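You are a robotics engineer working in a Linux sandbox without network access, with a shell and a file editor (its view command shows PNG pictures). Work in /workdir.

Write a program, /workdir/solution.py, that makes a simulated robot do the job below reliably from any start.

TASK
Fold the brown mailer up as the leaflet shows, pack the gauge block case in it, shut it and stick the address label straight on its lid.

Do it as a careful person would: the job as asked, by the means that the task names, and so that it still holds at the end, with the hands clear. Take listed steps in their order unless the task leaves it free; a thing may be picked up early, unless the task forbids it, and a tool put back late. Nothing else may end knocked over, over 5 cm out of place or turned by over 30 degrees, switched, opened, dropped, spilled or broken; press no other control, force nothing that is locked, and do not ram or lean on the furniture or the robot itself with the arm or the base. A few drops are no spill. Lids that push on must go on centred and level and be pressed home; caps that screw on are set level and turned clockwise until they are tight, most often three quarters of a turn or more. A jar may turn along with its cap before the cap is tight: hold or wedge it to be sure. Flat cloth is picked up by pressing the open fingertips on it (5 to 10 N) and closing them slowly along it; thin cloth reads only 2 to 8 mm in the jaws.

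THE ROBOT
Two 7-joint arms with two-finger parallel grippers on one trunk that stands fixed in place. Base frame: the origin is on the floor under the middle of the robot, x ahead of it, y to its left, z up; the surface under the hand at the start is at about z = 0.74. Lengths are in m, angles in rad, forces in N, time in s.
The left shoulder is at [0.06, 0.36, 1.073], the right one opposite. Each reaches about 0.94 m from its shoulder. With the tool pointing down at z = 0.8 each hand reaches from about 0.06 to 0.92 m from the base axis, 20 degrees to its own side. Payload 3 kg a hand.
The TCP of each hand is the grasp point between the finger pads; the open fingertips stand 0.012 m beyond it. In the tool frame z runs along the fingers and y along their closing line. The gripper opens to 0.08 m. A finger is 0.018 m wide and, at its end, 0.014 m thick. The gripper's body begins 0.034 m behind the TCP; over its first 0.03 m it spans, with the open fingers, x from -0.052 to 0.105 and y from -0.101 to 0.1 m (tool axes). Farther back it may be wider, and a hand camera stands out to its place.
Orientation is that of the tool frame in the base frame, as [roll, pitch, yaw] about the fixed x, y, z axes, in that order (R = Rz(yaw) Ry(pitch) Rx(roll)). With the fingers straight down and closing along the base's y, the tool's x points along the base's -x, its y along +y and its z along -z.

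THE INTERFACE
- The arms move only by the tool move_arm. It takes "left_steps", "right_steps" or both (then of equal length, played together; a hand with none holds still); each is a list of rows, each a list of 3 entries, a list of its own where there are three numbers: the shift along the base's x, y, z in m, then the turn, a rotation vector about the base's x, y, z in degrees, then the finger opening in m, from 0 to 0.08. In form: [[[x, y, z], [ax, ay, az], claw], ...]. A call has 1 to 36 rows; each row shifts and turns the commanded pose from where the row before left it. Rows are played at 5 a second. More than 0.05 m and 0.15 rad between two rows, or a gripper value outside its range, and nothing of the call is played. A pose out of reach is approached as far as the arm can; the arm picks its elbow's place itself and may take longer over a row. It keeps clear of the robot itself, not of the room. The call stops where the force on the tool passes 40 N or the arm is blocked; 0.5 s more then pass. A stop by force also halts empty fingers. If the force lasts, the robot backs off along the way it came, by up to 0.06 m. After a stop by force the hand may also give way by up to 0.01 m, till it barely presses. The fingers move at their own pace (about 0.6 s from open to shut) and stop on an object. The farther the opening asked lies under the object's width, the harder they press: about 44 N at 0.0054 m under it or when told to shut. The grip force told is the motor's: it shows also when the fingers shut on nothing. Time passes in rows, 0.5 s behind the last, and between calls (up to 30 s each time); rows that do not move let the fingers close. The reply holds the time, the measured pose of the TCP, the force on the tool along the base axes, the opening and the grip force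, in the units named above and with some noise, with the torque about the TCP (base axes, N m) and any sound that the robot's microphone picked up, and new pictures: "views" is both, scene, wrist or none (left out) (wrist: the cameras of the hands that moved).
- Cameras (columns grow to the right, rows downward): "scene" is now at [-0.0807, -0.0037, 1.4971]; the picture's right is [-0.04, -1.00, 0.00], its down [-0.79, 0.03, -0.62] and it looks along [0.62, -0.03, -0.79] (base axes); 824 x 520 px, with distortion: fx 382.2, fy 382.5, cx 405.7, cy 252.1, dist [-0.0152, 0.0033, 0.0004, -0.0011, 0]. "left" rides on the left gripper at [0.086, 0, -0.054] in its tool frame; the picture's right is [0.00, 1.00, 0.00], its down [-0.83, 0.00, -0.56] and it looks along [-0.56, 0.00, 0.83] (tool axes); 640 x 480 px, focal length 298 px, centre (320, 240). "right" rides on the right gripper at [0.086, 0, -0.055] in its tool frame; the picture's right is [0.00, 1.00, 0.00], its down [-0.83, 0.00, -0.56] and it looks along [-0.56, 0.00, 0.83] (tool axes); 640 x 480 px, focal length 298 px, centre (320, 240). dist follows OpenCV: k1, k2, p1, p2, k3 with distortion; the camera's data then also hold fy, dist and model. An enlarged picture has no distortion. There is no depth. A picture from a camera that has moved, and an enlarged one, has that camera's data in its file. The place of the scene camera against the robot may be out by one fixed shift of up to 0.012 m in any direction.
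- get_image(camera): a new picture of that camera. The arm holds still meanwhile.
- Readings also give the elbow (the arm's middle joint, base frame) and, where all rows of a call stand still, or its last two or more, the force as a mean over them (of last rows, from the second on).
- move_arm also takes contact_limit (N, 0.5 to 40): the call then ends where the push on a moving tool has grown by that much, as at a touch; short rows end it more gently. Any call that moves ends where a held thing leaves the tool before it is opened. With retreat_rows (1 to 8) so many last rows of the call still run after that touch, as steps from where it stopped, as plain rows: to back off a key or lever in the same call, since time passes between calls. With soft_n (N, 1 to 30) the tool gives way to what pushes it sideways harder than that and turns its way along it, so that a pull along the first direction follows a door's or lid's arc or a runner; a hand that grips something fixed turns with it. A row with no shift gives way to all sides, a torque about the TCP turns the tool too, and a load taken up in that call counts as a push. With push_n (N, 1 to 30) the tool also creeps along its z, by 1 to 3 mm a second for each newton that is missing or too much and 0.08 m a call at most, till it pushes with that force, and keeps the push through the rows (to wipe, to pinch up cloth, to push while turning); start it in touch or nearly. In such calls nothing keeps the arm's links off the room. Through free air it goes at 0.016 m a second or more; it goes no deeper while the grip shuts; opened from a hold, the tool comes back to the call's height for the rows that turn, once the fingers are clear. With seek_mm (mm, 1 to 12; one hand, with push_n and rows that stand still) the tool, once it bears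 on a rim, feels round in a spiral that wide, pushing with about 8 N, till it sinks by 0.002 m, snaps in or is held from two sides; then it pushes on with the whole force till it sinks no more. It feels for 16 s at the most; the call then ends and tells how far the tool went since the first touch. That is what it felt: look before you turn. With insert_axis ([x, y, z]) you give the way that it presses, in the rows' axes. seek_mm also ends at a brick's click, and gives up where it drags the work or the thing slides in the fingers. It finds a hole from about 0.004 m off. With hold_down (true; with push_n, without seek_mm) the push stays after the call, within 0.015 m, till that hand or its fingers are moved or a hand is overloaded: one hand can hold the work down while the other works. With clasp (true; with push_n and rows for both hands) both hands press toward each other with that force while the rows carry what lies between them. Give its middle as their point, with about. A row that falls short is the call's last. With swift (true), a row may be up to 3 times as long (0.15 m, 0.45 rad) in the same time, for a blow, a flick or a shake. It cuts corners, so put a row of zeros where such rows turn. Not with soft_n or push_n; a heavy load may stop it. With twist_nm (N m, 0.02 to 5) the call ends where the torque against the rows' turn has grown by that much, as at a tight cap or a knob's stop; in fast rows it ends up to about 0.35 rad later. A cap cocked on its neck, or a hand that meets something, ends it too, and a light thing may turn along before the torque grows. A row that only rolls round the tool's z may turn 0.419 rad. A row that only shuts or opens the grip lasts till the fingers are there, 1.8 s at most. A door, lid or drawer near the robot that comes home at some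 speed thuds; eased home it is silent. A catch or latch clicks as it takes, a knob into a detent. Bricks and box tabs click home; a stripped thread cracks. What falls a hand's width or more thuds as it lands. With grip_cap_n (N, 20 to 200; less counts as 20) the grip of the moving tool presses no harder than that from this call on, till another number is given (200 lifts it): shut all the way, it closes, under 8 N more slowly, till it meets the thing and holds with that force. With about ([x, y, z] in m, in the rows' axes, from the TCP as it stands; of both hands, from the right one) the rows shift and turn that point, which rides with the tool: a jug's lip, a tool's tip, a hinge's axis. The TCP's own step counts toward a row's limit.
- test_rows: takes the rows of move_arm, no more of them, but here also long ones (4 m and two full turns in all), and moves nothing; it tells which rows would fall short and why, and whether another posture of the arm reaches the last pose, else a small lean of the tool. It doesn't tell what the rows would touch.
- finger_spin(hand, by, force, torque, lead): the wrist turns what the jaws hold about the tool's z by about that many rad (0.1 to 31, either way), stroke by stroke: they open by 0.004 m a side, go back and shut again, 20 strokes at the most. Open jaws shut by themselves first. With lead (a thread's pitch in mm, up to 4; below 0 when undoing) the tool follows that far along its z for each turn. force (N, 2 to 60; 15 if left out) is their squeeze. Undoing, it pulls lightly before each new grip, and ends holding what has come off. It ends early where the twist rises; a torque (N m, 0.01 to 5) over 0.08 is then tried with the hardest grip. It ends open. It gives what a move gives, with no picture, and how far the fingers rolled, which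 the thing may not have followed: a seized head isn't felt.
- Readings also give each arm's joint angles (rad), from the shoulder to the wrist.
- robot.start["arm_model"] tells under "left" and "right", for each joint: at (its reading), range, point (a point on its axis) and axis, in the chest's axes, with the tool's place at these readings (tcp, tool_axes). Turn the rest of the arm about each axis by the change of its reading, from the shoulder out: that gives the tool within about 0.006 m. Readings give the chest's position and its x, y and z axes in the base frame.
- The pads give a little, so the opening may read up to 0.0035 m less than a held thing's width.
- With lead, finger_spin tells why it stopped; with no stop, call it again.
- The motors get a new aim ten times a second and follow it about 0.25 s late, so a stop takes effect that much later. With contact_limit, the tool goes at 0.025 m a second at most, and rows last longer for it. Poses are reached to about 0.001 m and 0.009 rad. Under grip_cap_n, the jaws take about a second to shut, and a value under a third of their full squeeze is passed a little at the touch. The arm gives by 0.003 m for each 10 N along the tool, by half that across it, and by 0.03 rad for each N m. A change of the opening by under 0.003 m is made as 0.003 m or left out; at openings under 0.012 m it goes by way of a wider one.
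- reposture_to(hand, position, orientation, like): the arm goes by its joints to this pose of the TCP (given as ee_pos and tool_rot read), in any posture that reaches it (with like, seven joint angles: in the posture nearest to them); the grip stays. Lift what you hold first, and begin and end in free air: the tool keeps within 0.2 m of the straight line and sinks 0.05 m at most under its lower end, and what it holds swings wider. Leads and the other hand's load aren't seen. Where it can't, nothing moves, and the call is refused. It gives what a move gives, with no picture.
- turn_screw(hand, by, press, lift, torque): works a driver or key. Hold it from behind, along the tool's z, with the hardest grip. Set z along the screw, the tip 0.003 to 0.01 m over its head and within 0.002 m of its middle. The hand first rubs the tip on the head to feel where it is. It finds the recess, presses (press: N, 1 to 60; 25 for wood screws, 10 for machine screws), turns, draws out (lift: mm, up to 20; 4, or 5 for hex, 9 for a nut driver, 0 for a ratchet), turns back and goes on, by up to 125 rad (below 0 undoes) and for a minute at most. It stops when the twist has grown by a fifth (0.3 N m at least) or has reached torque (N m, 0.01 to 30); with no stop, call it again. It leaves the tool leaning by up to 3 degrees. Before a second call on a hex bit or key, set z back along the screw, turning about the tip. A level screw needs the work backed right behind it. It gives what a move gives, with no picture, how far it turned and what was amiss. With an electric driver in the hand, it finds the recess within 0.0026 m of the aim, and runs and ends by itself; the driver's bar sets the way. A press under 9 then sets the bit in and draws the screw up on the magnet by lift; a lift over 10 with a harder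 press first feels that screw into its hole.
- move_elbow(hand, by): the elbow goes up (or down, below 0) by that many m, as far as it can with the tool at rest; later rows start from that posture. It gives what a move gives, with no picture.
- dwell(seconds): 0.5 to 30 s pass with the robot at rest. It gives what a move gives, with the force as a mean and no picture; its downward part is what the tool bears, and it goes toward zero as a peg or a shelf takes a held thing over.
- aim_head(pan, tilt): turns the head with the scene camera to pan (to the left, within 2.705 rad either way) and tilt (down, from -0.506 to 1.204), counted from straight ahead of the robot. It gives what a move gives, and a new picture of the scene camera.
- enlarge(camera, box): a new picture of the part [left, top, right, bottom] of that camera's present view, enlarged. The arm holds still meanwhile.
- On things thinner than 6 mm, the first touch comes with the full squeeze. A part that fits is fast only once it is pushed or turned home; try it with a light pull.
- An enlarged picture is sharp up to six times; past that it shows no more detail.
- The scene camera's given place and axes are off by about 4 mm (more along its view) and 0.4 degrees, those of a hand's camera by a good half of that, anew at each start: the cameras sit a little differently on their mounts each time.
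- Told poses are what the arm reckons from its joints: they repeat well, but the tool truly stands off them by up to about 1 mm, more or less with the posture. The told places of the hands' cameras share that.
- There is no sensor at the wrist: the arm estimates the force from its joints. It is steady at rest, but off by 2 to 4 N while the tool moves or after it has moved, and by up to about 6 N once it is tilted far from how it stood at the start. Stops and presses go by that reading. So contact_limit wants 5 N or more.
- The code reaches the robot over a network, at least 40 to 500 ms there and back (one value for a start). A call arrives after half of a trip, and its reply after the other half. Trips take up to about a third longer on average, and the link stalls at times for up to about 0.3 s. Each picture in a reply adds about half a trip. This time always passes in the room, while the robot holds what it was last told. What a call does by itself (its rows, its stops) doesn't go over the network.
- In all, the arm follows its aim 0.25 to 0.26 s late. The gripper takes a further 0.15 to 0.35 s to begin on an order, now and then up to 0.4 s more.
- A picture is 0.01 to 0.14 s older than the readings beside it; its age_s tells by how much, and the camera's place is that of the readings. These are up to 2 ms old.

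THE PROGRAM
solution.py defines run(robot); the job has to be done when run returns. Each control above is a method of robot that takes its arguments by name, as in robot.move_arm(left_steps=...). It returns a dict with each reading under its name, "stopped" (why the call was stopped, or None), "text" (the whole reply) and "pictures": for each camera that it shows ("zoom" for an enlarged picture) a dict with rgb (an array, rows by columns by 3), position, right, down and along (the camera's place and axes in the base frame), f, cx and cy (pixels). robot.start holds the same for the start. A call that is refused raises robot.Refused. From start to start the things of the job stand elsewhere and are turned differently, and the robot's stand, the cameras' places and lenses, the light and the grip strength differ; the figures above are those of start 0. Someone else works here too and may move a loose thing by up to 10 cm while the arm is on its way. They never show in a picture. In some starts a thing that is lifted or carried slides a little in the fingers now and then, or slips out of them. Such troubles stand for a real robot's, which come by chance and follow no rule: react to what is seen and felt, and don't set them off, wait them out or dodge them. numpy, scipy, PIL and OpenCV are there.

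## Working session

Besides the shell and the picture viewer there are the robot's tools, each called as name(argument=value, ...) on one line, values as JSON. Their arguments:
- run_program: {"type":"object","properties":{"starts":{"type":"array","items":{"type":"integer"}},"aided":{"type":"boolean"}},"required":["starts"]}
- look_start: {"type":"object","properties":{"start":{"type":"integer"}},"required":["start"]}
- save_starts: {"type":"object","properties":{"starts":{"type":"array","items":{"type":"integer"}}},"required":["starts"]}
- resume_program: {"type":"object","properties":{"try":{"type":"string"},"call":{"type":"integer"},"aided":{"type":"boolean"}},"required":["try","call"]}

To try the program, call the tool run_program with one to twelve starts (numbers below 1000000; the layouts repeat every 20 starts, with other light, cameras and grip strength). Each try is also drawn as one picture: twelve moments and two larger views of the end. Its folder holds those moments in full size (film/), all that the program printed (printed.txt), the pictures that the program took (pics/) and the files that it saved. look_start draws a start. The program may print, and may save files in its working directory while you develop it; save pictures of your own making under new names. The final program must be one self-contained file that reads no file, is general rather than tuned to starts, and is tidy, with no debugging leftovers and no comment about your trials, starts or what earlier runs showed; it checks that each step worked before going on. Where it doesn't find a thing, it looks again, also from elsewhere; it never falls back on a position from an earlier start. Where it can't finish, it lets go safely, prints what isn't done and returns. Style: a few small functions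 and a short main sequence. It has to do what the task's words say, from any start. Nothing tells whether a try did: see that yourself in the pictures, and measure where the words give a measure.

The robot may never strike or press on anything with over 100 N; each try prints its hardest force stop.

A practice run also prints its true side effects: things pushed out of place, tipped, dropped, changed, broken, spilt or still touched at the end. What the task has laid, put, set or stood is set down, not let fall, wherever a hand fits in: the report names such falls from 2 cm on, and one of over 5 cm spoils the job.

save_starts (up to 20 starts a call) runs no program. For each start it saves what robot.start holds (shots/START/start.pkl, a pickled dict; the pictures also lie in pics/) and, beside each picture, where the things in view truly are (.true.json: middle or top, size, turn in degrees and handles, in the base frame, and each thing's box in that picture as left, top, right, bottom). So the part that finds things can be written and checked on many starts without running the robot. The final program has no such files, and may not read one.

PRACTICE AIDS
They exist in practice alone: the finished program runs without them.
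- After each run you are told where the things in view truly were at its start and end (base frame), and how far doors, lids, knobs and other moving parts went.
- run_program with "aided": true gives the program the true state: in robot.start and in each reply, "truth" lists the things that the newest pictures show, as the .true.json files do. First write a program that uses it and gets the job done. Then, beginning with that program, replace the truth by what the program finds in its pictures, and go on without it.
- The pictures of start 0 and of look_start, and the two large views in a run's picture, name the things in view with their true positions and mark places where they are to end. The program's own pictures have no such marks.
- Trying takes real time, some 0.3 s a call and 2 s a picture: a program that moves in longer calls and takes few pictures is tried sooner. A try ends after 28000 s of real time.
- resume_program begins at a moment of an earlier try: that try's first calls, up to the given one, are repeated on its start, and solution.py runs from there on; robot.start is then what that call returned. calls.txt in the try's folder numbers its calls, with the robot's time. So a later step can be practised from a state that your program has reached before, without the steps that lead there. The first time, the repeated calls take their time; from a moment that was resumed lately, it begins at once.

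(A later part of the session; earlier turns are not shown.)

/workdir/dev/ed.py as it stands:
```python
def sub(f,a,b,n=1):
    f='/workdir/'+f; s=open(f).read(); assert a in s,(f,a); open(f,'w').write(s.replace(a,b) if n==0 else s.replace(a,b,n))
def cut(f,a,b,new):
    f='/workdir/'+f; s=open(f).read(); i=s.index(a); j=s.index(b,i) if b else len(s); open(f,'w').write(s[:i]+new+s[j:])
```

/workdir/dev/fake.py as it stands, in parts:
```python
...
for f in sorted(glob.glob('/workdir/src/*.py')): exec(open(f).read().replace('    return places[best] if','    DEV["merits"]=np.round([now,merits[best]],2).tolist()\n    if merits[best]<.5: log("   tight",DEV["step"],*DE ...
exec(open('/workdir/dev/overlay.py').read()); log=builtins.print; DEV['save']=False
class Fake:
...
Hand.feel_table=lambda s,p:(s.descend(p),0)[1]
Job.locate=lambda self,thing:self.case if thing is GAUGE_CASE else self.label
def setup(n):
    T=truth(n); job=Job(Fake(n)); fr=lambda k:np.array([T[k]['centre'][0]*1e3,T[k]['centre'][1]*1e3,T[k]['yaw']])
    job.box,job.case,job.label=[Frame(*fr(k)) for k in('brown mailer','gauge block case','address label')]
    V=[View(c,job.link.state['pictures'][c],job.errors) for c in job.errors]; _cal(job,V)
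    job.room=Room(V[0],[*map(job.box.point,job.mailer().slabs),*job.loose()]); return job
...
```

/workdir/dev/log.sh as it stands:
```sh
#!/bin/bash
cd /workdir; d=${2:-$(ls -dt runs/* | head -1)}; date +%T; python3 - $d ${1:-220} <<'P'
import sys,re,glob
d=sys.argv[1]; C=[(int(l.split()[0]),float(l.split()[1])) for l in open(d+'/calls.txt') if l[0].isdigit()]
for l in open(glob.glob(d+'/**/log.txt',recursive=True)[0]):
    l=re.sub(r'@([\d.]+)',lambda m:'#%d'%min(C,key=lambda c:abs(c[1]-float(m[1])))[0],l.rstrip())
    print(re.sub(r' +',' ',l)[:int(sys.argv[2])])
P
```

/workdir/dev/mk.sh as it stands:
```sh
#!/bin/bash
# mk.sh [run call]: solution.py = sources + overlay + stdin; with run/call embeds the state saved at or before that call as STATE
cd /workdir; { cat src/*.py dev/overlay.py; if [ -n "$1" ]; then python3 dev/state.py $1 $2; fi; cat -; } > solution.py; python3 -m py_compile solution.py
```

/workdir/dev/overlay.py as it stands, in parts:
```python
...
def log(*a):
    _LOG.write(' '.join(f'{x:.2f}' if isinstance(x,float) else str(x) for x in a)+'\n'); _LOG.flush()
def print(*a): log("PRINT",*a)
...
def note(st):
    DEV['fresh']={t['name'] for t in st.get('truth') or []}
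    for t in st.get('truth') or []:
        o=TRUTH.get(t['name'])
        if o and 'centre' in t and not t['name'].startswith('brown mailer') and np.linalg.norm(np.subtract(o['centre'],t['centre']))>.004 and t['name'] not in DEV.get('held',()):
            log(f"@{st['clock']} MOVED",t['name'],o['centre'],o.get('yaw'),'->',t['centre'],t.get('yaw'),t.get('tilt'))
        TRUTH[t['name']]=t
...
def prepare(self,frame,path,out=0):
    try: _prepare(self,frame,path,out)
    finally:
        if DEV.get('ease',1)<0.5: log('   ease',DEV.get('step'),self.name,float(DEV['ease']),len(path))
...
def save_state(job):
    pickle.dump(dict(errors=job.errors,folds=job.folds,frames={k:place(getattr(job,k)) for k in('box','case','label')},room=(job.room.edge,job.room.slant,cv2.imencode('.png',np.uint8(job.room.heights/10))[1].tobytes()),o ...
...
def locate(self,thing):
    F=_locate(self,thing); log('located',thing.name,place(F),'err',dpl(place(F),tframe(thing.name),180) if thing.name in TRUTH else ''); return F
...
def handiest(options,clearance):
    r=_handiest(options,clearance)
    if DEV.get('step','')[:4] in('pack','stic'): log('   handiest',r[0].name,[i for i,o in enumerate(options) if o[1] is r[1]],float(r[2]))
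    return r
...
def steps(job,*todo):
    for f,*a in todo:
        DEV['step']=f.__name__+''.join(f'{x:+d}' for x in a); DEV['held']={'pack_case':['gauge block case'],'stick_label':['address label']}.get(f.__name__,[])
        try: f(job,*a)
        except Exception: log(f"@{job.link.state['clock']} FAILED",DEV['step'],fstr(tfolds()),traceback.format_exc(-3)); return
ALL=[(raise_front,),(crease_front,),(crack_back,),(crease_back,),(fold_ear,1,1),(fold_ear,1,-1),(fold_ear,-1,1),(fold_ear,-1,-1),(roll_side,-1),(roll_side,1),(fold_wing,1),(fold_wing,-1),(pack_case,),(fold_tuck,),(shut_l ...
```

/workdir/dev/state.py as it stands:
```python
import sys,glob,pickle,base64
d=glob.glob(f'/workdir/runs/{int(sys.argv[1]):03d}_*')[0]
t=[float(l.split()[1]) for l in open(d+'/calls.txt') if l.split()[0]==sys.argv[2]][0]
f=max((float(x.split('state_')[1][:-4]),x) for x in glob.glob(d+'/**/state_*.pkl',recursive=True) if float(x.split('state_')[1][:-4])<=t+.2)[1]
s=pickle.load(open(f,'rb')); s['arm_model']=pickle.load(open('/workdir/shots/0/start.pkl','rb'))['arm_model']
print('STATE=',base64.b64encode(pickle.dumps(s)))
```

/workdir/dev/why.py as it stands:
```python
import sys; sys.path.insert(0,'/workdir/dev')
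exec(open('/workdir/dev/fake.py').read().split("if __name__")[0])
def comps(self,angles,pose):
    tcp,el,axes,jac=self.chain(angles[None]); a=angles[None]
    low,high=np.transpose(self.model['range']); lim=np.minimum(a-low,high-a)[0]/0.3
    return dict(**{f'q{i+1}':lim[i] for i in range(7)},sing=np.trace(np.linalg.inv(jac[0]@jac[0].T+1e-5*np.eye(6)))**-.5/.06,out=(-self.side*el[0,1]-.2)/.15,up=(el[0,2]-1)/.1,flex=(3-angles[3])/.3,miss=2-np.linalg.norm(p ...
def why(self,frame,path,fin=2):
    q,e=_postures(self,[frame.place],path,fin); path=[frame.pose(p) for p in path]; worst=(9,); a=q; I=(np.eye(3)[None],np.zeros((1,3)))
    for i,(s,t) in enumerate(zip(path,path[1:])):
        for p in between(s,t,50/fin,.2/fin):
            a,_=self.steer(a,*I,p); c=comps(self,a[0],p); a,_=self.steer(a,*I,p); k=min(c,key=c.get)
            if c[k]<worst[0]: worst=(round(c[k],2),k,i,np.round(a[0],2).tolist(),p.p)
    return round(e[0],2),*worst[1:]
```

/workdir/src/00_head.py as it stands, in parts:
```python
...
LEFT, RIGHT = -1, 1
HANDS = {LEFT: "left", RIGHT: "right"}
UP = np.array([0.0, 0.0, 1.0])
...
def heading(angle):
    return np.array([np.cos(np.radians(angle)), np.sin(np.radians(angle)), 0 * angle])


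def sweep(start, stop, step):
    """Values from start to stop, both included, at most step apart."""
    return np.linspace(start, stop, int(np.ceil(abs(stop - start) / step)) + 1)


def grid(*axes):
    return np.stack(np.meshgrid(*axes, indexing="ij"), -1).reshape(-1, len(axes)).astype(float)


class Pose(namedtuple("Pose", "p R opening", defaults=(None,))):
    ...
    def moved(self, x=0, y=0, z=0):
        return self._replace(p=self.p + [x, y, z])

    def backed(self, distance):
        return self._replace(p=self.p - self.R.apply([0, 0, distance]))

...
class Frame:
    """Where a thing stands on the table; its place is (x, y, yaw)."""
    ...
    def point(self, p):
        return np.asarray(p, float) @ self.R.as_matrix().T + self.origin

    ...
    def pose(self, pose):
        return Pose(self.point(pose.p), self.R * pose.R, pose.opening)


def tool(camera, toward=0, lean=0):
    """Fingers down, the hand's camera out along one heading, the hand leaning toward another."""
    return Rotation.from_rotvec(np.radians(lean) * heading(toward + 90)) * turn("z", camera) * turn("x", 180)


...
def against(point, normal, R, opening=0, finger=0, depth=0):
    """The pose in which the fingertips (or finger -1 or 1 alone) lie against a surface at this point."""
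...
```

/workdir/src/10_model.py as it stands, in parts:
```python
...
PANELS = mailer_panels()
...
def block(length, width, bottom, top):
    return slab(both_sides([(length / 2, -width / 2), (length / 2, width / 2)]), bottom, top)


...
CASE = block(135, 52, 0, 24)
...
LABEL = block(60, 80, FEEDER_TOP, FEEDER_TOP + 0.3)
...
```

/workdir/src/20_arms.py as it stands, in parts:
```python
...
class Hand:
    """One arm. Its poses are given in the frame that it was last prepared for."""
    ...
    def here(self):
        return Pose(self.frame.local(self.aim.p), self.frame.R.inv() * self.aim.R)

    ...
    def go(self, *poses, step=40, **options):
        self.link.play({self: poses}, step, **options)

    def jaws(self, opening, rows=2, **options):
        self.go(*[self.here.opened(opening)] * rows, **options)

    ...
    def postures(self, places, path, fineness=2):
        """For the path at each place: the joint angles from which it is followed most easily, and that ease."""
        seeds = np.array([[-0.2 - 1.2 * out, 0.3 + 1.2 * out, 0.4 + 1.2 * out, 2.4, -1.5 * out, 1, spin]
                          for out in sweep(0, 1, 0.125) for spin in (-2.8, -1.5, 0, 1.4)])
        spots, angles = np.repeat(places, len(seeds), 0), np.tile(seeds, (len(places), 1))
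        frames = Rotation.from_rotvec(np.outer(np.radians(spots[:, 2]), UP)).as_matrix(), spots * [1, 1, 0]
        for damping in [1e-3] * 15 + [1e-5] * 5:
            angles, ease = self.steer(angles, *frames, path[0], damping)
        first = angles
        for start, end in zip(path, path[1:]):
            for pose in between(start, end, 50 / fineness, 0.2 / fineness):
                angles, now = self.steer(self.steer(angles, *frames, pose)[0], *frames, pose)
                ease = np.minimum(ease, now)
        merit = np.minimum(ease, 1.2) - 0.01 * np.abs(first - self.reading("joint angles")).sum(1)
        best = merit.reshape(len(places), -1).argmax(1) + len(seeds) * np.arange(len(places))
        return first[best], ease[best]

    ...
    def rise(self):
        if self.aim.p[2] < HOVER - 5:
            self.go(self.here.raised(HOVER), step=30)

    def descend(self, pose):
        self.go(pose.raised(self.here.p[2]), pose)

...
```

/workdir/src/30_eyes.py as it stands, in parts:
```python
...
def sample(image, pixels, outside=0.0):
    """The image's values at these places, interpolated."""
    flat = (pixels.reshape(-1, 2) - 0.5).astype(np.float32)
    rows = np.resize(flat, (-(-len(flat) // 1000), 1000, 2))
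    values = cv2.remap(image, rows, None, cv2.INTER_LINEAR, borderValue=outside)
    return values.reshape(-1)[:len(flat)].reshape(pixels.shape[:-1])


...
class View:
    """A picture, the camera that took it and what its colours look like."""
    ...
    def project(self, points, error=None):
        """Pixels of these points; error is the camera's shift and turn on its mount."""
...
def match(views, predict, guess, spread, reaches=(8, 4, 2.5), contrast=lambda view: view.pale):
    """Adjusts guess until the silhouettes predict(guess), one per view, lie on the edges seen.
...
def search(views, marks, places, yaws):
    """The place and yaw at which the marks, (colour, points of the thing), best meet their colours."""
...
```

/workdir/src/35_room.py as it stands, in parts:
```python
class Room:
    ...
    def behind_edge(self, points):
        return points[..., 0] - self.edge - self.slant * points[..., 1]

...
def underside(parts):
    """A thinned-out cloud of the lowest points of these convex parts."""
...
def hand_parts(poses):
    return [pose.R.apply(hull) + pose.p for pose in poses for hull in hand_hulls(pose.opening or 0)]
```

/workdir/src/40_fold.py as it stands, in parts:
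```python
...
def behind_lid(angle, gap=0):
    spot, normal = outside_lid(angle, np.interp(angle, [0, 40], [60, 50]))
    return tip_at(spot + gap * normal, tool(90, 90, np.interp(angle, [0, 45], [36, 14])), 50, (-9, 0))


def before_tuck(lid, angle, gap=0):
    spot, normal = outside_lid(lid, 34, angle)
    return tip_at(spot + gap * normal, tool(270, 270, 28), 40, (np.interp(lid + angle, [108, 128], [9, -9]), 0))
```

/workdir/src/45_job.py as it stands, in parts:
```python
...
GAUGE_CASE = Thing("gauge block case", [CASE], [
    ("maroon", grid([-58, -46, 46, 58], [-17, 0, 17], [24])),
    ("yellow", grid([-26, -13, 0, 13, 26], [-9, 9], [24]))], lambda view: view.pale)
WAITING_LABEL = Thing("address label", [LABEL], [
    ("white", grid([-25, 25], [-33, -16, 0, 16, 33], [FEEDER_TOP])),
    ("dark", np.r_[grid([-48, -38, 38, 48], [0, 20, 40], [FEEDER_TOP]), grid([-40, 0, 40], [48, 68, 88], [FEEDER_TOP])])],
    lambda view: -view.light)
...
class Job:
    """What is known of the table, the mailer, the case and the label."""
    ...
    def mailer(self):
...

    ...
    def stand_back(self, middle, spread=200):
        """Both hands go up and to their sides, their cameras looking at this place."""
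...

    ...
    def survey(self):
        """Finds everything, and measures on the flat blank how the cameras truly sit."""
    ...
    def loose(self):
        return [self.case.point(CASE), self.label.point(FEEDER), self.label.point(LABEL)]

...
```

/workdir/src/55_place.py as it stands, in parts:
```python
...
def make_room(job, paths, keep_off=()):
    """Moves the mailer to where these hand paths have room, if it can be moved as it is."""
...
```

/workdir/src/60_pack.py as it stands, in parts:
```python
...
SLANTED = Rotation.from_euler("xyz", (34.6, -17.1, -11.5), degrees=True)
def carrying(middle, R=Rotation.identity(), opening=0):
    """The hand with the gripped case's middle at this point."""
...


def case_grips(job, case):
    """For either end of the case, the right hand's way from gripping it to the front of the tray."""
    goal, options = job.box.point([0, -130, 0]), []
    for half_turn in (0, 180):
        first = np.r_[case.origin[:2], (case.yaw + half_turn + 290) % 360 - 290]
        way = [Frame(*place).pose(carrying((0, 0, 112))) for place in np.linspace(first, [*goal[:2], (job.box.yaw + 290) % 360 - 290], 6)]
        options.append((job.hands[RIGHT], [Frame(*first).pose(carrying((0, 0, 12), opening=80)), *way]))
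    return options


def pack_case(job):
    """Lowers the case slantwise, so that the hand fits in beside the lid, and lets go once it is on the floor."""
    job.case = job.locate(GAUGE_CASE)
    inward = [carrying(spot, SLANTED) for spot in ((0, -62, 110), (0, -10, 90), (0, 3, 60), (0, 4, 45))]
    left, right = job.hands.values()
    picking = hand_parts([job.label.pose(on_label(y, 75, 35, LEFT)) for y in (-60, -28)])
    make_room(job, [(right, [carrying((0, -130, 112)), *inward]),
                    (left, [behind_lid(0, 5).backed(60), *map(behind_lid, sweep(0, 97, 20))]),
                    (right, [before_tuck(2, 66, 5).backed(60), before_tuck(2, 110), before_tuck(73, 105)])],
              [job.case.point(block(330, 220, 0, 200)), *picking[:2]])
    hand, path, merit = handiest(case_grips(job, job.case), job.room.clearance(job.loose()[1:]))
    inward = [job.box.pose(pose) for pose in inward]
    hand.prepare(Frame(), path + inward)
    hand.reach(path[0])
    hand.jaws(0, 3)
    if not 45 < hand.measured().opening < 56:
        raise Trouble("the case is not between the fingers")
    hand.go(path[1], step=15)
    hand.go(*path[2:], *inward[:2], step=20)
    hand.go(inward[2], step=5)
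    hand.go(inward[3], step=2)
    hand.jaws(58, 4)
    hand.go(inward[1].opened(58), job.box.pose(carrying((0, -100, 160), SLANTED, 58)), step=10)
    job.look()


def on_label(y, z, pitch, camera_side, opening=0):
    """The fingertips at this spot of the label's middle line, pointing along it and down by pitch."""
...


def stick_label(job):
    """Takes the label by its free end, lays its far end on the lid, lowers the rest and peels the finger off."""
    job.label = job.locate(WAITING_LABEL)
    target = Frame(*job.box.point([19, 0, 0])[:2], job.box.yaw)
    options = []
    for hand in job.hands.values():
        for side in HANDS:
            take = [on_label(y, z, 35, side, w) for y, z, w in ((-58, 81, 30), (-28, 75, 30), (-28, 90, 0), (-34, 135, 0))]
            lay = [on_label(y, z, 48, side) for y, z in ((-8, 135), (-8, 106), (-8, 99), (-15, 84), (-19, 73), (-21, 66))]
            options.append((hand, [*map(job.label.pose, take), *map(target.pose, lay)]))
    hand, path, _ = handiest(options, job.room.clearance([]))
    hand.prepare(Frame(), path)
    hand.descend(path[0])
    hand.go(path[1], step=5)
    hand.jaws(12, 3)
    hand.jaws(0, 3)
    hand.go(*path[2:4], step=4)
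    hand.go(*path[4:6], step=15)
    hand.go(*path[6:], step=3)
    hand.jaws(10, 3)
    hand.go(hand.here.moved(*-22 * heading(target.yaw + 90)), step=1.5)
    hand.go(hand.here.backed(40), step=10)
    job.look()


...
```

```bash
cd /workdir && python3 - <<'E'
exec(open('dev/ed.py').read())
f='src/60_pack.py'
cut(f,'def case_grips','    hand.prepare(Frame(), path + inward)','''def case_grip(job, case):
    """The right hand's best way from gripping the case by one end to the front of the tray, and its merit."""
    goal, options = np.r_[job.box.point([0, -130, 0])[:2], (job.box.yaw + 290) % 360 - 290], []
    for half_turn in (0, 180):
        first = np.r_[case.origin[:2], (case.yaw + half_turn + 290) % 360 - 290]
        way = [Frame(*place).pose(carrying((0, 0, 112))) for place in np.linspace(first, goal, 6)]
        options.append((job.hands[RIGHT], [Frame(*first).pose(carrying((0, 0, 12), opening=80)), *way]))
    return handiest(options, job.room.clearance(job.loose()[1:] + [job.box.point(s) for s in job.mailer().slabs if s[..., 2].max() < 60]))


def free_case(job, distance=80):
    """Pushes the case out to where there is room to grip it."""
    clearance, picks = job.room.clearance(job.loose()[1:] + list(map(job.box.point, job.mailer().slabs))), []
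    for way, half in ((0, 67.5), (90, 26), (180, 67.5), (270, 26)):
        goal = Frame(*job.case.point(distance * heading(way))[:2], job.case.yaw)
        paths = [[job.case.pose(against(travel * heading(way) + 9 * UP, -heading(way), tool(way + spin, way, lean),
                                        0 if spin % 180 else 90 - half, 0, 15)) for travel in (-half - 8, distance - half, 0 - half)]
                 for spin in (0, 90, 180, 270) for lean in (0, 22)]
        hand, path, merit = handiest([(job.hands[RIGHT], path) for path in paths], clearance)
        room = min(clearance(underside([CASE]), goal.place), job.room.behind_edge(goal.origin) - 70)
        picks.append((min(merit, room / 30, 0.6) + 0.3 * np.clip(case_grip(job, goal)[2], -1, 0.8), path))
    path = max(picks, key=lambda pick: pick[0])[1]
    hand.prepare(Frame(), path)
    hand.descend(path[0])
    hand.go(*path[1:], step=6)
    hand.rise()


def pack_case(job):
    """Lowers the case slantwise, so that the hand fits in beside the lid, and lets go once it is on the floor."""
    inward = [carrying(spot, SLANTED) for spot in ((0, -62, 110), (0, -10, 90), (0, 3, 60), (0, 4, 45))]
    left, right = job.hands.values()
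    picking = hand_parts([job.label.pose(on_label(y, 75, 46, LEFT)) for y in (-60, -28)])
    make_room(job, [(right, [carrying((0, -130, 112)), *inward]),
                    (left, [behind_lid(0, 5).backed(60), *map(behind_lid, sweep(0, 97, 20))]),
                    (right, [before_tuck(2, 66, 5).backed(60), before_tuck(2, 110), before_tuck(73, 105)])],
              [job.case.point(block(330, 220, 0, 200)), *[part for part in picking if part[:, 2].min() < 65]])
    for _ in range(4):
        job.stand_back([400, 0], 400)
        job.case = job.locate(GAUGE_CASE)
        hand, path, merit = case_grip(job, job.case)
        if merit > 0.4:
            break
        free_case(job)
    inward = [job.box.pose(pose) for pose in inward]
''')
cut(f,'    options = []\n    for hand in job.hands.values():\n        for side in HANDS:\n            take','    hand.jaws(10, 3)','''    takes = {side: [job.label.pose(on_label(y, z, 46, side, w)) for y, z, w in
                    ((-58, 83, 30), (-28, 75, 30), (-28, 90, 0), (-34, 135, 0))] for side in HANDS}
    hand, take, _ = handiest(list(product(job.hands.values(), takes.values())), job.room.clearance([]))
    side = LEFT if take is takes[LEFT] else RIGHT
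    lay = [on_label(y, z, 48, side) for y, z in ((-8, 135), (-8, 106), (-8, 99), (-15, 84), (-19, 73), (-21, 66))]
    hand.prepare(Frame(), take)
    hand.descend(take[0])
    hand.go(take[1], step=5)
    hand.jaws(12, 3)
    hand.jaws(0, 3)
    hand.go(*take[2:], step=4)
    hand.prepare(target, lay)
    hand.go(*lay[:2], step=15)
    hand.go(*lay[2:], step=3)
''')
sub(f,"hand.here.moved(*-22 * heading(target.yaw + 90))","hand.here.moved(y=-22)")
sub(f,"    job.label = job.locate(WAITING_LABEL)\n","    job.stand_back([400, 0], 400)\n    job.label = job.locate(WAITING_LABEL)\n")
sub('src/45_job.py','self.label.point(LABEL)]','self.label.point(LABEL * [1.4, 1.3, 1])]')
sub('dev/overlay.py',"if DEV.get('step','')[:4] in('pack','stic'):","if DEV.get('step','')[:4] in('stic',) or DEV.get('step','')[:4]=='pack' and len(options)==2:")
sub('dev/fake.py',"Job.locate=lambda self,thing:self.case if thing is GAUGE_CASE else self.label","""Job.locate=lambda self,thing:self.case if thing is GAUGE_CASE else self.label
_fc=free_case
def free_case(job):
    P=[]; _p=Hand.prepare; Hand.prepare=lambda s,f,path,out=0:(P.extend(path),_p(s,f,path)); _fc(job); Hand.prepare=_p
    d=P[1].p-P[2].p; log('   push',d,P[0].R.apply([1,0,0]),P[0].R.apply(UP),DEV['ease']); job.case=Frame(*job.case.origin[:2]+d[:2],job.case.yaw)""")
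E
cat > dev/e10.py <<'E'
exec(open('/workdir/dev/why.py').read())
for n in map(int,sys.argv[1:]):
    job=setup(n); job.box=Frame(max(job.room.edge+75,450),0,-90); job.folds.update({k:90. for k in PANELS if k not in('floor','lid','tuck')}); print('==',n,job.case.place)
    steps(job,(pack_case,),(stick_label,))
E
(python3 dev/e10.py 0 1 2 3 4 5 6 7 8 9 > dev/f1.out 2>&1 &  python3 dev/e10.py 10 11 12 13 14 15 16 17 18 19 > dev/f2.out 2>&1; wait); cat dev/f1.out dev/f2.out | sed 's/PRINT //; s/  */ /g; s/handiest //; s/\(\.[0-9][0-9]\)[0-9]*/\1/g' | tr '\n' ';' | sed 's/==/\n/g'
```

```text
 0 [ 558. -265. -106.]; tight pack_case -0.03 0.5; site pack_case [450. 0. -90.] -> [533. 26.7 -72.9] -0.03 0.5; tight pack_case 0.5 0.5; right [0] -0.44; right [0] -0.57; right [0] -0.38; right [0] 1.0; right [0] -0.30; push [22.1 76.9 0. ] [ 0.3 0.9 -0.4] [-0.1 -0.4 -0.9] 0.57; right [0] 1.0; left [0, 2] 1.0;
 1 [ 679. -288. -70.]; site pack_case [473. 0. -90.] -> [493. -6.7 -69.4] 0.46 0.87; right [1] 0.37; right [1] 0.44; right [1] 0.56; right [0] 1.0; right [1] -0.60; push [-27.4 75.2 0. ] [-0.3 0.9 0. ] [ 0. 0. -1.] 1.23; right [0] 1.0; left [0, 2] 1.0;
 2 [ 811. -262. 168.]; site pack_case [475. 0. -90.] -> [525. 60. -72.9] 0.47 0.92; right [0] 0.02; right [0] 0.57; right [0] -1.66; right [0] 0.16; right [0] 1.0; ease pack_case right 0.36 3; push [16.6 78.3 0. ] [ 0.2 1. -0. ] [ 0. -0. -1.] 0.36; right [0] 1.0; left [0, 2] 1.0;
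 3 [ 638. -160. 154.]; site pack_case [450. 0. -90.] -> [453. 93.3 -69.4] -0.03 0.87; right [1] 1.0; left [0, 2] 0.92;
 4 [ 610. -372. 55.]; site pack_case [450. 0. -90.] -> [465. 10. -69.4] 0.28 0.87; right [0] 0.90; left [0, 2] 1.0;
 5 [ 575. -328. 11.]; site pack_case [450. 0. -90.] -> [471. -6.7 -69.4] 0.28 0.87; right [0] 1.0; left [0, 2] 1.0;
 6 [ 520. -303. 168.]; site pack_case [450. 0. -90.] -> [463. 43.3 -69.4] 0.28 0.87; right [1] 1.0; left [0, 2] 0.57;
 7 [ 733. -317. 11.]; site pack_case [473. 0. -90.] -> [473. 10. -69.4] 0.45 0.87; right [1] 1.0; left [0, 2] 1.0;
 8 [ 532. -291. -147.]; site pack_case [450. 0. -90.] -> [481. -6.7 -69.4] 0.28 0.87; right [1] 1.0; right [1, 3] 0.42; ease stick_label right 0.42 4;
 9 [ 665. -314. -58.]; site pack_case [471. 0. -90.] -> [481. 10. -69.4] 0.44 0.87; right [1] 0.35; right [1] 0.52; right [0] 0.82; right [0] 0.96; right [1] -0.34; push [67.8 42.4 0. ] [-0.5 0.8 0. ] [-0.3 -0.2 -0.9] 1.24; right [0] 0.82; left [0, 2] 1.0;
 10 [ 518. -189. 150.]; site pack_case [450. 0. -90.] -> [533. 60. -69.4] -1.4 0.77; right [1] 0.98; left [1, 3] 0.73;
 11 [ 521. -216. 39.]; site pack_case [450. 0. -90.] -> [467. 43.3 -69.4] 0.29 0.87; right [0] 1.0; left [0, 2] 1.0;
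 12 [ 662. -272. 170.]; site pack_case [473. 0. -90.] -> [523. 60. -72.9] 0.45 0.92; right [0] 1.0; left [0, 2] 1.0;
 13 [ 594. -193. -79.]; site pack_case [450. 0. -90.] -> [435. 60. -69.4] -0.85 0.87; right [0] 0.02; right [0] -0.30; right [0] 1.0; right [0] 1.0; right [0] -0.10; push [78.5 15.3 0. ] [ 0.2 -1. 0. ] [-0.4 -0.1 -0.9] 1.23; right [0] 1.0; left [0, 2] 0.02; ease stick_label left 0.04 4;
 14 [ 670. -329. 71.]; site pack_case [450. 0. -90.] -> [479. -23.3 -69.4] 0.28 0.87; right [1] 0.16; right [1] 0.90; right [1] 0.49; right [0] -1.34; right [1] -0.16; push [26. 75.6 0. ] [-0.3 -0.9 0.4] [-0.1 -0.4 -0.9] 1.62; right [1] 0.90; left [0, 2] 1.0;
 15 [ 609. -285. -30.]; site pack_case [450. 0. -90.] -> [443. -23.3 -69.4] 0.29 0.7; right [1] 0.73; left [0, 2] 1.0;
 16 [ 600. -144. 31.]; site pack_case [450. 0. -90.] -> [465. 43.3 -69.4] -0.03 0.87; right [0] 1.0; left [0, 2] 0.83;
 17 [ 599. -235. 111.]; site pack_case [450. 0. -90.] -> [471. 26.7 -69.4] 0.29 0.87; right [1] 1.0; left [0, 2] 0.24; ease stick_label left 0.29 4;
 18 [ 590. -266. -172.]; site pack_case [450. 0. -90.] -> [537. 60. -72.9] 0.29 0.91; right [1] 0.02; right [0] -0.09; right [1] -0.22; right [1] 0.43; right [0] 1.0; push [-79.2 -11.1 0. ] [-0.1 1. 0. ] [ 0. 0. -1.] 0.92; right [0] -0.09; right [0] 0.02; right [0] -0.55; right [1] 0.02; right [1] 1.0; push [-79.2 -11.1 0. ] [-0.1 1. 0. ] [ 0. 0. -1.] 0.80; right [0] 0.02; right [1] 0.02; right [0] 0.08; right [0] -0.09; right [1] 1.0; push [-11.1 79.2 0. ] [-1. -0.1 0. ] [ 0.1 -0.4 -0.9] 1.13; right [1] 1.0; left [1, 3] 0.62;
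 19 [ 643. -216. -71.]; site pack_case [473. 0. -90.] -> [503. 26.7 -72.9] 0.1 0.83; right [1] -0.21; right [1] 0.23; right [0] 1.0; right [0] 1.0; right [0] -0.65; push [75.6 26. 0. ] [-0.3 0.9 0. ] [-0.4 -0.1 -0.9] 0.99; right [0] 1.0; left [0, 2] 1.0;
```

```bash
cd /workdir && python3 - <<'E'
exec(open('dev/ed.py').read())
sub('src/20_arms.py','''2.4, -1.5 * out, 1, spin]
                          for out in sweep(0, 1, 0.125) for spin in (-2.8, -1.5, 0, 1.4)])''','''2.4, wrist, 1, spin]
                          for out in sweep(0, 1, 0.125) for spin in (-2.8, -1.5, 0, 1.4)
                          for wrist in (-1.5 * out, -2.6, 2.5)[:3 if len(places) == 1 else 1]])''')
E
python3 dev/e10.py 8 13 17 | sed 's/PRINT //; s/  */ /g; s/handiest //; s/\(\.[0-9][0-9]\)[0-9]*/\1/g' | tr '\n' ';' | sed 's/==/\n/g'
dev/mk.sh <<'E'
def run(robot):
    job=Job(robot); note(robot.start); job.survey(); save_state(job); steps(job,*ALL)
E
```

```text
 8 [ 532. -291. -147.]; site pack_case [450. 0. -90.] -> [481. -6.7 -69.4] 0.35 0.87; right [1] 1.0; right [1, 3] 0.52;
 13 [ 594. -193. -79.]; site pack_case [450. 0. -90.] -> [435. 60. -69.4] -0.85 0.87; right [0] 0.02; right [0] -0.30; right [0] 1.0; right [0] 1.0; right [0] -0.10; push [78.5 15.3 0. ] [ 0.2 -1. 0. ] [-0.4 -0.1 -0.9] 1.23; right [0] 1.0; left [0, 2] 0.02; ease stick_label left 0.10 4;
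 17 [ 599. -235. 111.]; site pack_case [450. 0. -90.] -> [471. 26.7 -69.4] 0.35 0.87; right [1] 1.0; left [1, 3] 0.57;
```

run_program(starts=[6,11], aided=true)

```text
start 6: the program ran to its end; ended at 522 s after 245 calls; force stops 1, the hardest at 40 N; side effects: mailer left roll is still touched; mailer right front ear is still touched; picture: runs/077_start6/film.png
truly, at the start (base frame, m): brown mailer middle [0.375, -0.031, 0.741], turned -121.0 degrees; gauge block case middle [0.52, -0.303, 0.752], turned 168.0 degrees; brown mailer inside top [0.378, -0.033, 0.743], turned -121.0 degrees; address label middle [0.526, 0.205, 0.815], turned -95.0 degrees; label feeder middle [0.569, 0.201, 0.777], turned -95.0 degrees; brown mailer left inner wall middle [0.461, 0.114, 0.741], turned to 0.0 degrees (shut 90.0, open 0.0); brown mailer left wall top middle [0.447, 0.09, 0.741], turned to 0.0 degrees (shut 90.0, open 0.0); brown mailer left back ear middle [0.495, 0.023, 0.741], turned to 0.0 degrees (shut 90.0, open 0.0); brown mailer left outer wall middle [0.433, 0.066, 0.741], turned to -0.0 degrees (shut 90.0, open 0.0); brown mailer left lid wing middle [0.555, -0.029, 0.741], turned to 0.0 degrees (shut 90.0, open 0.0); brown mailer left front ear middle [0.365, 0.1, 0.741], turned to -0.0 degrees (shut 90.0, open 0.0); mailer leaflet middle [0.764, -0.027, 0.873], turned -88.0 degrees; brown mailer back wall middle [0.441, -0.07, 0.741], turned to -0.0 degrees (shut 90.0, open 0.0); triangle plug gauge middle [0.486, -0.457, 0.786], turned -90.0 degrees; brown mailer lid middle [0.505, -0.109, 0.741], turned to -0.0 degrees (shut 90.0, open 0.0); brown mailer right lid wing middle [0.458, -0.191, 0.741], turned to 0.0 degrees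 (shut 90.0, open 0.0)
truly, at the end (base frame, m): brown mailer middle [0.42, -0.046, 0.742], turned -65.0 degrees; gauge block case middle [0.52, -0.303, 0.752], turned 168.0 degrees; brown mailer inside top [0.423, -0.045, 0.743], turned -65.0 degrees; address label middle [0.526, 0.205, 0.815], turned -95.0 degrees; brown mailer left wall top middle [0.361, 0.082, 0.741], turned to -0.0 degrees (shut 90.0, open 0.0); brown mailer right front ear middle [0.423, -0.162, 0.765], turned to 18.1 degrees (shut 90.0, open 0.0); brown mailer left inner wall middle [0.349, 0.106, 0.742], turned to 0.5 degrees (shut 90.0, open 0.0); brown mailer left outer wall middle [0.372, 0.056, 0.741], turned to -0.0 degrees (shut 90.0, open 0.0); brown mailer right outer wall middle [0.467, -0.149, 0.742], turned to 0.0 degrees (shut 90.0, open 0.0); brown mailer left front ear middle [0.32, 0.025, 0.765], turned to -21.6 degrees (shut 90.0, open 0.0); brown mailer right wall top middle [0.478, -0.174, 0.742], turned to 0.7 degrees (shut 90.0, open 0.0); brown mailer left back ear middle [0.431, 0.076, 0.763], turned to -14.7 degrees (shut 90.0, open 0.0); brown mailer right inner wall middle [0.49, -0.199, 0.742], turned to 1.3 degrees (shut 90.0, open 0.0); brown mailer right back ear middle [0.486, -0.11, 0.768], turned to 89.3 degrees (shut 90.0, open 0.0); brown mailer front wall middle [0.372, -0.068, 0.766], turned to 91.0 degrees (shut 90.0, open 0.0); brown mailer left lid wing middle [0.442, 0.068, 0.841], turned to 0.1 degrees (shut 90.0, open 0.0)
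truly, parts that move: brown mailer left inner wall turns from 90 (shut) to 0 (open) degrees: 0 at the start, 0 to 0.7 on the way, 0.5 at the end; brown mailer left wall top turns from 90 (shut) to 0 (open) degrees: 0 at the start, -0.6 to 0 on the way, -0 at the end; brown mailer left back ear turns from 90 (shut) to 0 (open) degrees: 0 at the start, -33.1 to 0.1 on the way, -14.7 at the end; brown mailer left outer wall turns from 90 (shut) to 0 (open) degrees: -0 at the start, -0.1 to 0.8 on the way, -0 at the end; brown mailer left lid wing turns from 90 (shut) to 0 (open) degrees: 0 at the start, 0 to 0.1 on the way, 0.1 at the end; brown mailer left front ear turns from 90 (shut) to 0 (open) degrees: -0 at the start, -45.5 to -0 on the way, -21.6 at the end; brown mailer back wall turns from 90 (shut) to 0 (open) degrees: -0 at the start, -0 to 149.6 on the way, 81.2 at the end; brown mailer lid turns from 90 (shut) to 0 (open) degrees: -0 at the start, -0 to 8.3 on the way, 1 at the end

start 11: the program crashed; ended at 57 s after 32 calls; force stops 0; side effects: none; picture: runs/077_start11/film.png
truly, at the start (base frame, m): brown mailer middle [0.491, -0.011, 0.741], turned 74.0 degrees; gauge block case middle [0.521, -0.216, 0.752], turned 39.0 degrees; brown mailer inside top [0.487, -0.01, 0.743], turned 74.0 degrees; address label middle [0.581, 0.273, 0.815], turned -62.0 degrees; label feeder middle [0.619, 0.294, 0.777], turned -62.0 degrees; large round plug gauge middle [0.592, -0.357, 0.786], turned -90.0 degrees; triangle plug gauge middle [0.536, -0.357, 0.786], turned -90.0 degrees; brown mailer left front ear middle [0.533, -0.136, 0.741], turned to -0.0 degrees (shut 90.0, open 0.0); small round plug gauge middle [0.48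, -0.357, 0.786], turned -90.0 degrees; brown mailer right inner wall middle [0.538, 0.15, 0.741], turned to 0.0 degrees (shut 90.0, open 0.0); brown mailer right wall top middle [0.53, 0.124, 0.741], turned to 0.0 degrees (shut 90.0, open 0.0); gauge holder middle [0.508, -0.357, 0.748], turned -90.0 degrees; brown mailer left inner wall middle [0.443, -0.172, 0.741], turned to 0.0 degrees (shut 90.0, open 0.0); brown mailer left wall top middle [0.451, -0.146, 0.741], turned to 0.0 degrees (shut 90.0, open 0.0); brown mailer left outer wall middle [0.459, -0.12, 0.741], turned to -0.0 degrees (shut 90.0, open 0.0); square plug gauge middle [0.424, -0.357, 0.786], turned -90.0 degrees
truly, at the end (base frame, m): brown mailer middle [0.491, -0.011, 0.741], turned 74.0 degrees; gauge block case middle [0.521, -0.216, 0.752], turned 39.0 degrees; brown mailer inside top [0.487, -0.01, 0.743], turned 74.0 degrees; address label middle [0.581, 0.273, 0.815], turned -62.0 degrees; square plug gauge middle [0.424, -0.357, 0.786], turned -90.0 degrees; small round plug gauge middle [0.48, -0.357, 0.786], turned -90.0 degrees; triangle plug gauge middle [0.536, -0.357, 0.786], turned -90.0 degrees; gauge holder middle [0.508, -0.357, 0.748], turned -90.0 degrees; large round plug gauge middle [0.592, -0.357, 0.786], turned -90.0 degrees; valve block middle [0.498, -0.512, 0.753], turned -90.0 degrees; label feeder middle [0.619, 0.294, 0.777], turned -62.0 degrees; brown mailer left inner wall middle [0.443, -0.172, 0.741], turned to 0.0 degrees (shut 90.0, open 0.0); brown mailer left wall top middle [0.451, -0.146, 0.741], turned to 0.0 degrees (shut 90.0, open 0.0); brown mailer right lid wing middle [0.37, 0.123, 0.741], turned to 0.0 degrees (shut 90.0, open 0.0); brown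 mailer right inner wall middle [0.538, 0.15, 0.741], turned to 0.0 degrees (shut 90.0, open 0.0); brown mailer left outer wall middle [0.459, -0.12, 0.741], turned to -0.0 degrees (shut 90.0, open 0.0)
truly, parts that move: brown mailer left front ear turns from 90 (shut) to 0 (open) degrees: -0 at the start, -0 to -0 on the way, -0 at the end; brown mailer right inner wall turns from 90 (shut) to 0 (open) degrees: 0 at the start, 0 to 0 on the way, 0 at the end; brown mailer right wall top turns from 90 (shut) to 0 (open) degrees: 0 at the start, 0 to 0 on the way, 0 at the end; brown mailer left inner wall turns from 90 (shut) to 0 (open) degrees: 0 at the start, 0 to 0 on the way, 0 at the end; brown mailer left wall top turns from 90 (shut) to 0 (open) degrees: 0 at the start, 0 to 0 on the way, 0 at the end; brown mailer left outer wall turns from 90 (shut) to 0 (open) degrees: -0 at the start, -0 to -0 on the way, -0 at the end; brown mailer front wall turns from 90 (shut) to 0 (open) degrees: 0 at the start, 0 to 0 on the way, 0 at the end; brown mailer left back ear turns from 90 (shut) to 0 (open) degrees: 0 at the start, 0 to 0 on the way, 0 at the end
Traceback (most recent call last):
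  File "solution.py", line 1327, in run
    job=Job(robot); note(robot.start); job.survey(); save_state(job); steps(job,*ALL)
                                       ~~~~~~~~~~^^
  File "solution.py", line 768, in survey
    self.case, self.label = self.locate(GAUGE_CASE), self.locate(WAITING_LABEL)
                            ~~~~~~~~~~~^^^^^^^^^^^^
  File "solution.py", line 1310, in locate
    F=_locate(self,thing); log('located',thing.name,place(F),'err',dpl(place(F),tframe(thing.name),180) if thing.name in TRUTH else ''); return F
  File "solution.py", line 791, in locate
    return find(thing, [close], rough[:2] + grid(*[sweep(-24, 24, 6)] * 2), rough[2] + sweep(-20, 20, 5))
  File "solution.py", line 700, in find
    raise Trouble(f"the {thing.name} is not to be seen")
<run_path>.Trouble: the gauge block case is not to be seen
```

```bash
cd /workdir && for d in $(ls -dt runs/* | head -2); do echo $d; dev/log.sh 200 $d; done
```

```text
runs/077_start6
17:51:51
calibrated [6.37, 8.56, -5.87, 0.09, -0.3, 0.13] [0.71, 2.15, -4.54, 0.18, 0.01, -0.09] [-0.66, -1.02, 2.72, 0.13, -0.06, 0.0] box err [0.6 0.7 0.2]
located gauge block case [ 523. -304.5 -12.4] err [ 3. -1.5 -0.4]
located address label [527.7 206.9 -94.8] err [1.7 1.9 0.2]
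 site raise_front [ 375.6 -30.3 -120.8] -> [373. -40. -90.]
 cage [373. -40. -90.] 0.71
 table left 0.20 [ 0.4 2.1 11.2]
 table right 0.40 [-1.1 -2.7 10.8]
#53 look raise_front true [372. -40. -92.] | err [1. 0. 2.] F 11 right #45
 table left 0.30 [-2.2 1.5 13.2]
#76 look raise_front true [370. -40. -92.] FW=45 | err [2. 0. 0.] F 27 right #65
#97 look crease_front true [370. -41. -92.] FW=88 LFE=-22 RFE=-22 | err [0. 1. 0.] FW+4 LFE+22 RFE+22 F 24 right #89
 site crack_back [370. -41. -92.] -> [ 403. -40. -110.6]
#116 look crack_back true [ 403. -40. -110.] FW=89 LFE=-22 RFE=-22 | err [ 0. 0. -0.6] F 3 right #111
#145 look crack_back true [ 403. -39. -110.] FW=88 BW=18 LFE=-22 RFE=-22 | err [ 0. -1. 0.] BW+3 F 24 right #135
 site crease_back [ 403. -39. -110.] -> [ 323. -123.3 -107.1]
#164 look crease_back true [ 322. -124. -107.] FW=89 BW=17 LFE=-22 RFE=-22 | err [ 1. 0.7 -0.1] F 3 left #154
#187 look crease_back true [ 321. -123. -107.] FW=88 BW=88 LBE=-15 LFE=-22 RBE=-15 RFE=-22 | err [ 1. -1. 0.] BW+3 LBE+15 RBE+15 F 30 right #179
 site fold_ear+1+1 [ 321. -123. -107.] -> [403. -73.3 -72.9]
#206 look fold_ear+1+1 true [402. -74. -73.] FW=89 BW=86 LBE=-15 LFE=-22 RBE=-15 RFE=-22 | err [1. 0.7 0.1] F 3 right #201
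#229 look fold_ear+1+1 true [401. -74. -73.] FW=88 BW=81 LBE=-15 LFE=-22 RBE=89 RFE=-22 | err [1. 0. 0.] BW+5 F 22 left #219
#244 >> stopped in row 25 (left hand): the force on the tool passed its limit at 40 N (the readings are from after the stop); the commanded pose is now the me
#245 FAILED fold_ear+1-1 FW=91 BW=81 LBE=-15 LFE=-22 RBE=89 RFE=18 Traceback (most recent call last):
 File "solution.py", line 876, in overbend
 hand.go(*map(pose_at, sweep(start, top, 6)[1:]))
 ~~~~~~~^^^^^^^^^^^^^^^^^^^^^^^^^^^^^^^^^^^^^^^^^
 File "solution.py", line 265, in go
 self.link.play({self: poses}, step, **options)
 ~~~~~~~~~~~~~~^^^^^^^^^^^^^^^^^^^^^^^^^^^^^^^^
 File "solution.py", line 224, in play
 raise Trouble(reply["stopped"] or hitch[0])
<run_path>.Trouble: stopped in row 25 (left hand): the force on the tool passed its limit at 40 N (the readings are from after the stop); the commanded pose is now the measured one

runs/077_start11
17:51:51
calibrated [1.36, -5.94, 1.03, 0.11, 0.08, 0.46] [0.42, -1.66, 0.6, -0.11, -0.05, -0.09] [1.04, 1.34, -3.45, -0.07, 0.0, -0.06] box err [ 0. -0.3 -0.5]
```

```bash
cd /workdir && ls --time-style=full-iso -l runs/077_start6 runs/077_start11 | awk '{print $7,$9}' | head -12; ls --time-style=full-iso -l runs/077_start6/pics | awk '{print $7,$9}' | sed -n '2p;20p;60p;$p'; ls runs/077_start6/film; python3 - <<'E'
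import cv2,numpy as np,glob
a=cv2.imread('/workdir/runs/077_start6/film.png')[600:]
f=sorted(glob.glob('/workdir/runs/077_start11/pics/*.png'))[-2:]; print(f)
b=np.hstack([cv2.resize(cv2.imread(x),(640,400)) for x in f])
cv2.imwrite('/workdir/dev/m.png',np.vstack([a,b]))
E
```

```text
 
 
00:00:00.000000000 calls.txt
17:40:21.666938171 film
00:00:00.000000000 film.png
17:40:07.482937653 log.txt
17:40:05.006937562 look01.pkl
17:40:12.873045527 pics
17:40:12.998937854 printed.txt
17:39:00.711395718 solution.py
 
 
00:00:00.000000000 000_left.json
00:00:00.000000000 029_right.json
00:00:00.000000000 180_left.json
00:00:00.000000000 273_right.png
00_0s.png
01_17s.png
02_48s.png
03_67s.png
04_89s.png
05_115s.png
06_156s.png
07_201s.png
08_251s.png
09_316s.png
10_421s.png
11_522s.png
['/workdir/runs/077_start11/pics/039_scene.png', '/workdir/runs/077_start11/pics/040_zoom.png']
```

View /workdir/dev/m.png

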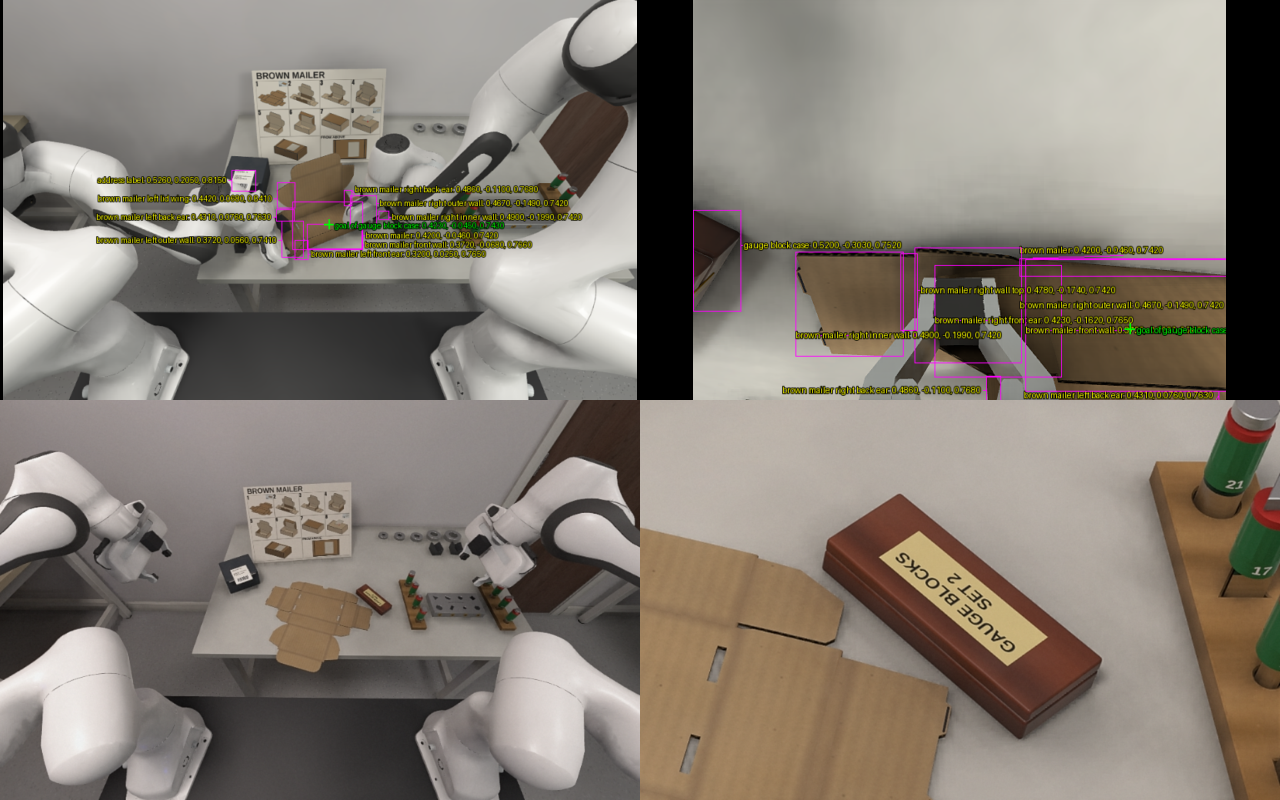

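```bash
cd /workdir && cat runs/077_start11/pics/040_zoom.json | head -c 600; echo; cat > dev/vv.py <<'E'
import sys,glob,json,pickle,os,time
for f in sorted(glob.glob('/workdir/src/*.py')): exec(open(f).read())
np.set_printoptions(precision=1,suppress=True,linewidth=200)
def pic(path):
    d=json.load(open(path[:-4]+'.json')); d['rgb']=cv2.imread(path)[:,:,::-1].copy(); return d
def load(path):
    d=pickle.load(open(path,'rb')); V=[]
    for cam,p,hid in d['views']:
        v=View(cam,{**p,'rgb':cv2.imdecode(p['rgb'],1)},d['errors']); v.hidden=np.float32(cv2.imdecode(hid,0)); V.append(v)
    d['V']=V; t=d['truth'].get('brown mailer'); d['tbox']=np.array([t['centre'][0]*1e3,t['centre'][1]*1e3,t['yaw']]) if t else None
    return d
E
python3 - <<'E'
exec(open('/workdir/dev/vv.py').read())
E={'scene':np.array([1.36, -5.94, 1.03, 0.11, 0.08, 0.46])}
v=View('scene',pic('runs/077_start11/pics/040_zoom.png'),E)
t=GAUGE_CASE; p,s=search([v],t.marks,np.array([521,-216])+grid(*[sweep(-15,15,3)]*2),39+sweep(-8,8,2)); print(p,s)
for m in t.marks: print(m[0],sample(getattr(v,m[0]),v.project(Frame(*p).point(m[1]))).round(2).tolist())
print(match([v],partial(placed,[v],t.slabs),p,[10,10,8],(8,6,3),t.contrast))
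c=np.log(v.picture['rgb'].astype(float)+8); print(v.light[250,400],v.warm[250,400],np.percentile(v.warm,[10,30,50,70]))
E
awk '{d=$2-p; p=$2; s[$4]+=d; n[$4]++} END{for(k in s) print k,n[k],s[k]}' runs/077_start6/calls.txt
```

```text
{"position": [-0.0789, 0.0002, 1.4994], "right": [0.0018, -1.0, 0.0], "down": [-0.7706, -0.0014, -0.6373], "along": [0.6373, 0.0011, -0.7706], "f": 2507.9, "cx": -161.5, "cy": 221.5, "age_s": 0.041}
[ 521. -216.   41.] 0.88213193
maroon [0.8899999856948853, 0.9300000071525574, 0.3100000023841858, 0.9700000286102295, 0.7300000190734863, 0.3700000047683716, 0.7699999809265137, 0.9599999785423279, 0.9599999785423279, 0.5899999737739563, 0.7699999809265137, 0.9399999976158142]
yellow [1.0, 1.0, 1.0, 0.9700000286102295, 1.0, 1.0, 1.0, 1.0, 1.0, 1.0]
(array([ 521. , -216.5,   39.9]), np.float64(0.37777777777777777))
-0.5449343 0.35817337 [-0.   0.   0.   0.4]
get_image 27 20.6
move_arm 155 345.7
reposture_to 45 117.2
aim_head 1 1.5
dwell 5 27.5
enlarge 12 8.8
```

```bash
cd /workdir && ls runs/077_start6/*.pkl | tr '\n' ' '; python3 - <<'E'
exec(open('/workdir/dev/vv.py').read())
d=load('runs/077_start6/look10.pkl'); print(d['tag'],d['tfolds'].keys().__len__(),[v.picture['f'] for v in d['V']],[v.light.shape for v in d['V']])
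ims=[v.picture['rgb'][:,:,::-1] for v in d['V']]
W=np.zeros((1000,1280,3),np.uint8); W[:520,:824]=ims[0]; W[520:,:640]=ims[1]; W[520:,640:]=ims[2]
cv2.imwrite('dev/m.png',W)
E
```

```text
runs/077_start6/look01.pkl runs/077_start6/look02.pkl runs/077_start6/look03.pkl runs/077_start6/look04.pkl runs/077_start6/look05.pkl runs/077_start6/look06.pkl runs/077_start6/look07.pkl runs/077_start6/look08.pkl runs/077_start6/look09.pkl runs/077_start6/look10.pkl runs/077_start6/state_116.6.pkl runs/077_start6/state_165.7.pkl runs/077_start6/state_214.7.pkl runs/077_start6/state_247.3.pkl runs/077_start6/state_306.3.pkl runs/077_start6/state_340.4.pkl runs/077_start6/state_401.7.pkl runs/077_start6/state_436.9.pkl runs/077_start6/state_488.9.pkl runs/077_start6/state_63.6.pkl fold_ear+1+1 16 [1028.9, 298.2, 298.2] [(517, 824), (480, 640), (480, 640)]Traceback (most recent call last):
  File "<stdin>", line 4, in <module>
ValueError: could not broadcast input array from shape (517,824,3) into shape (520,824,3)
```

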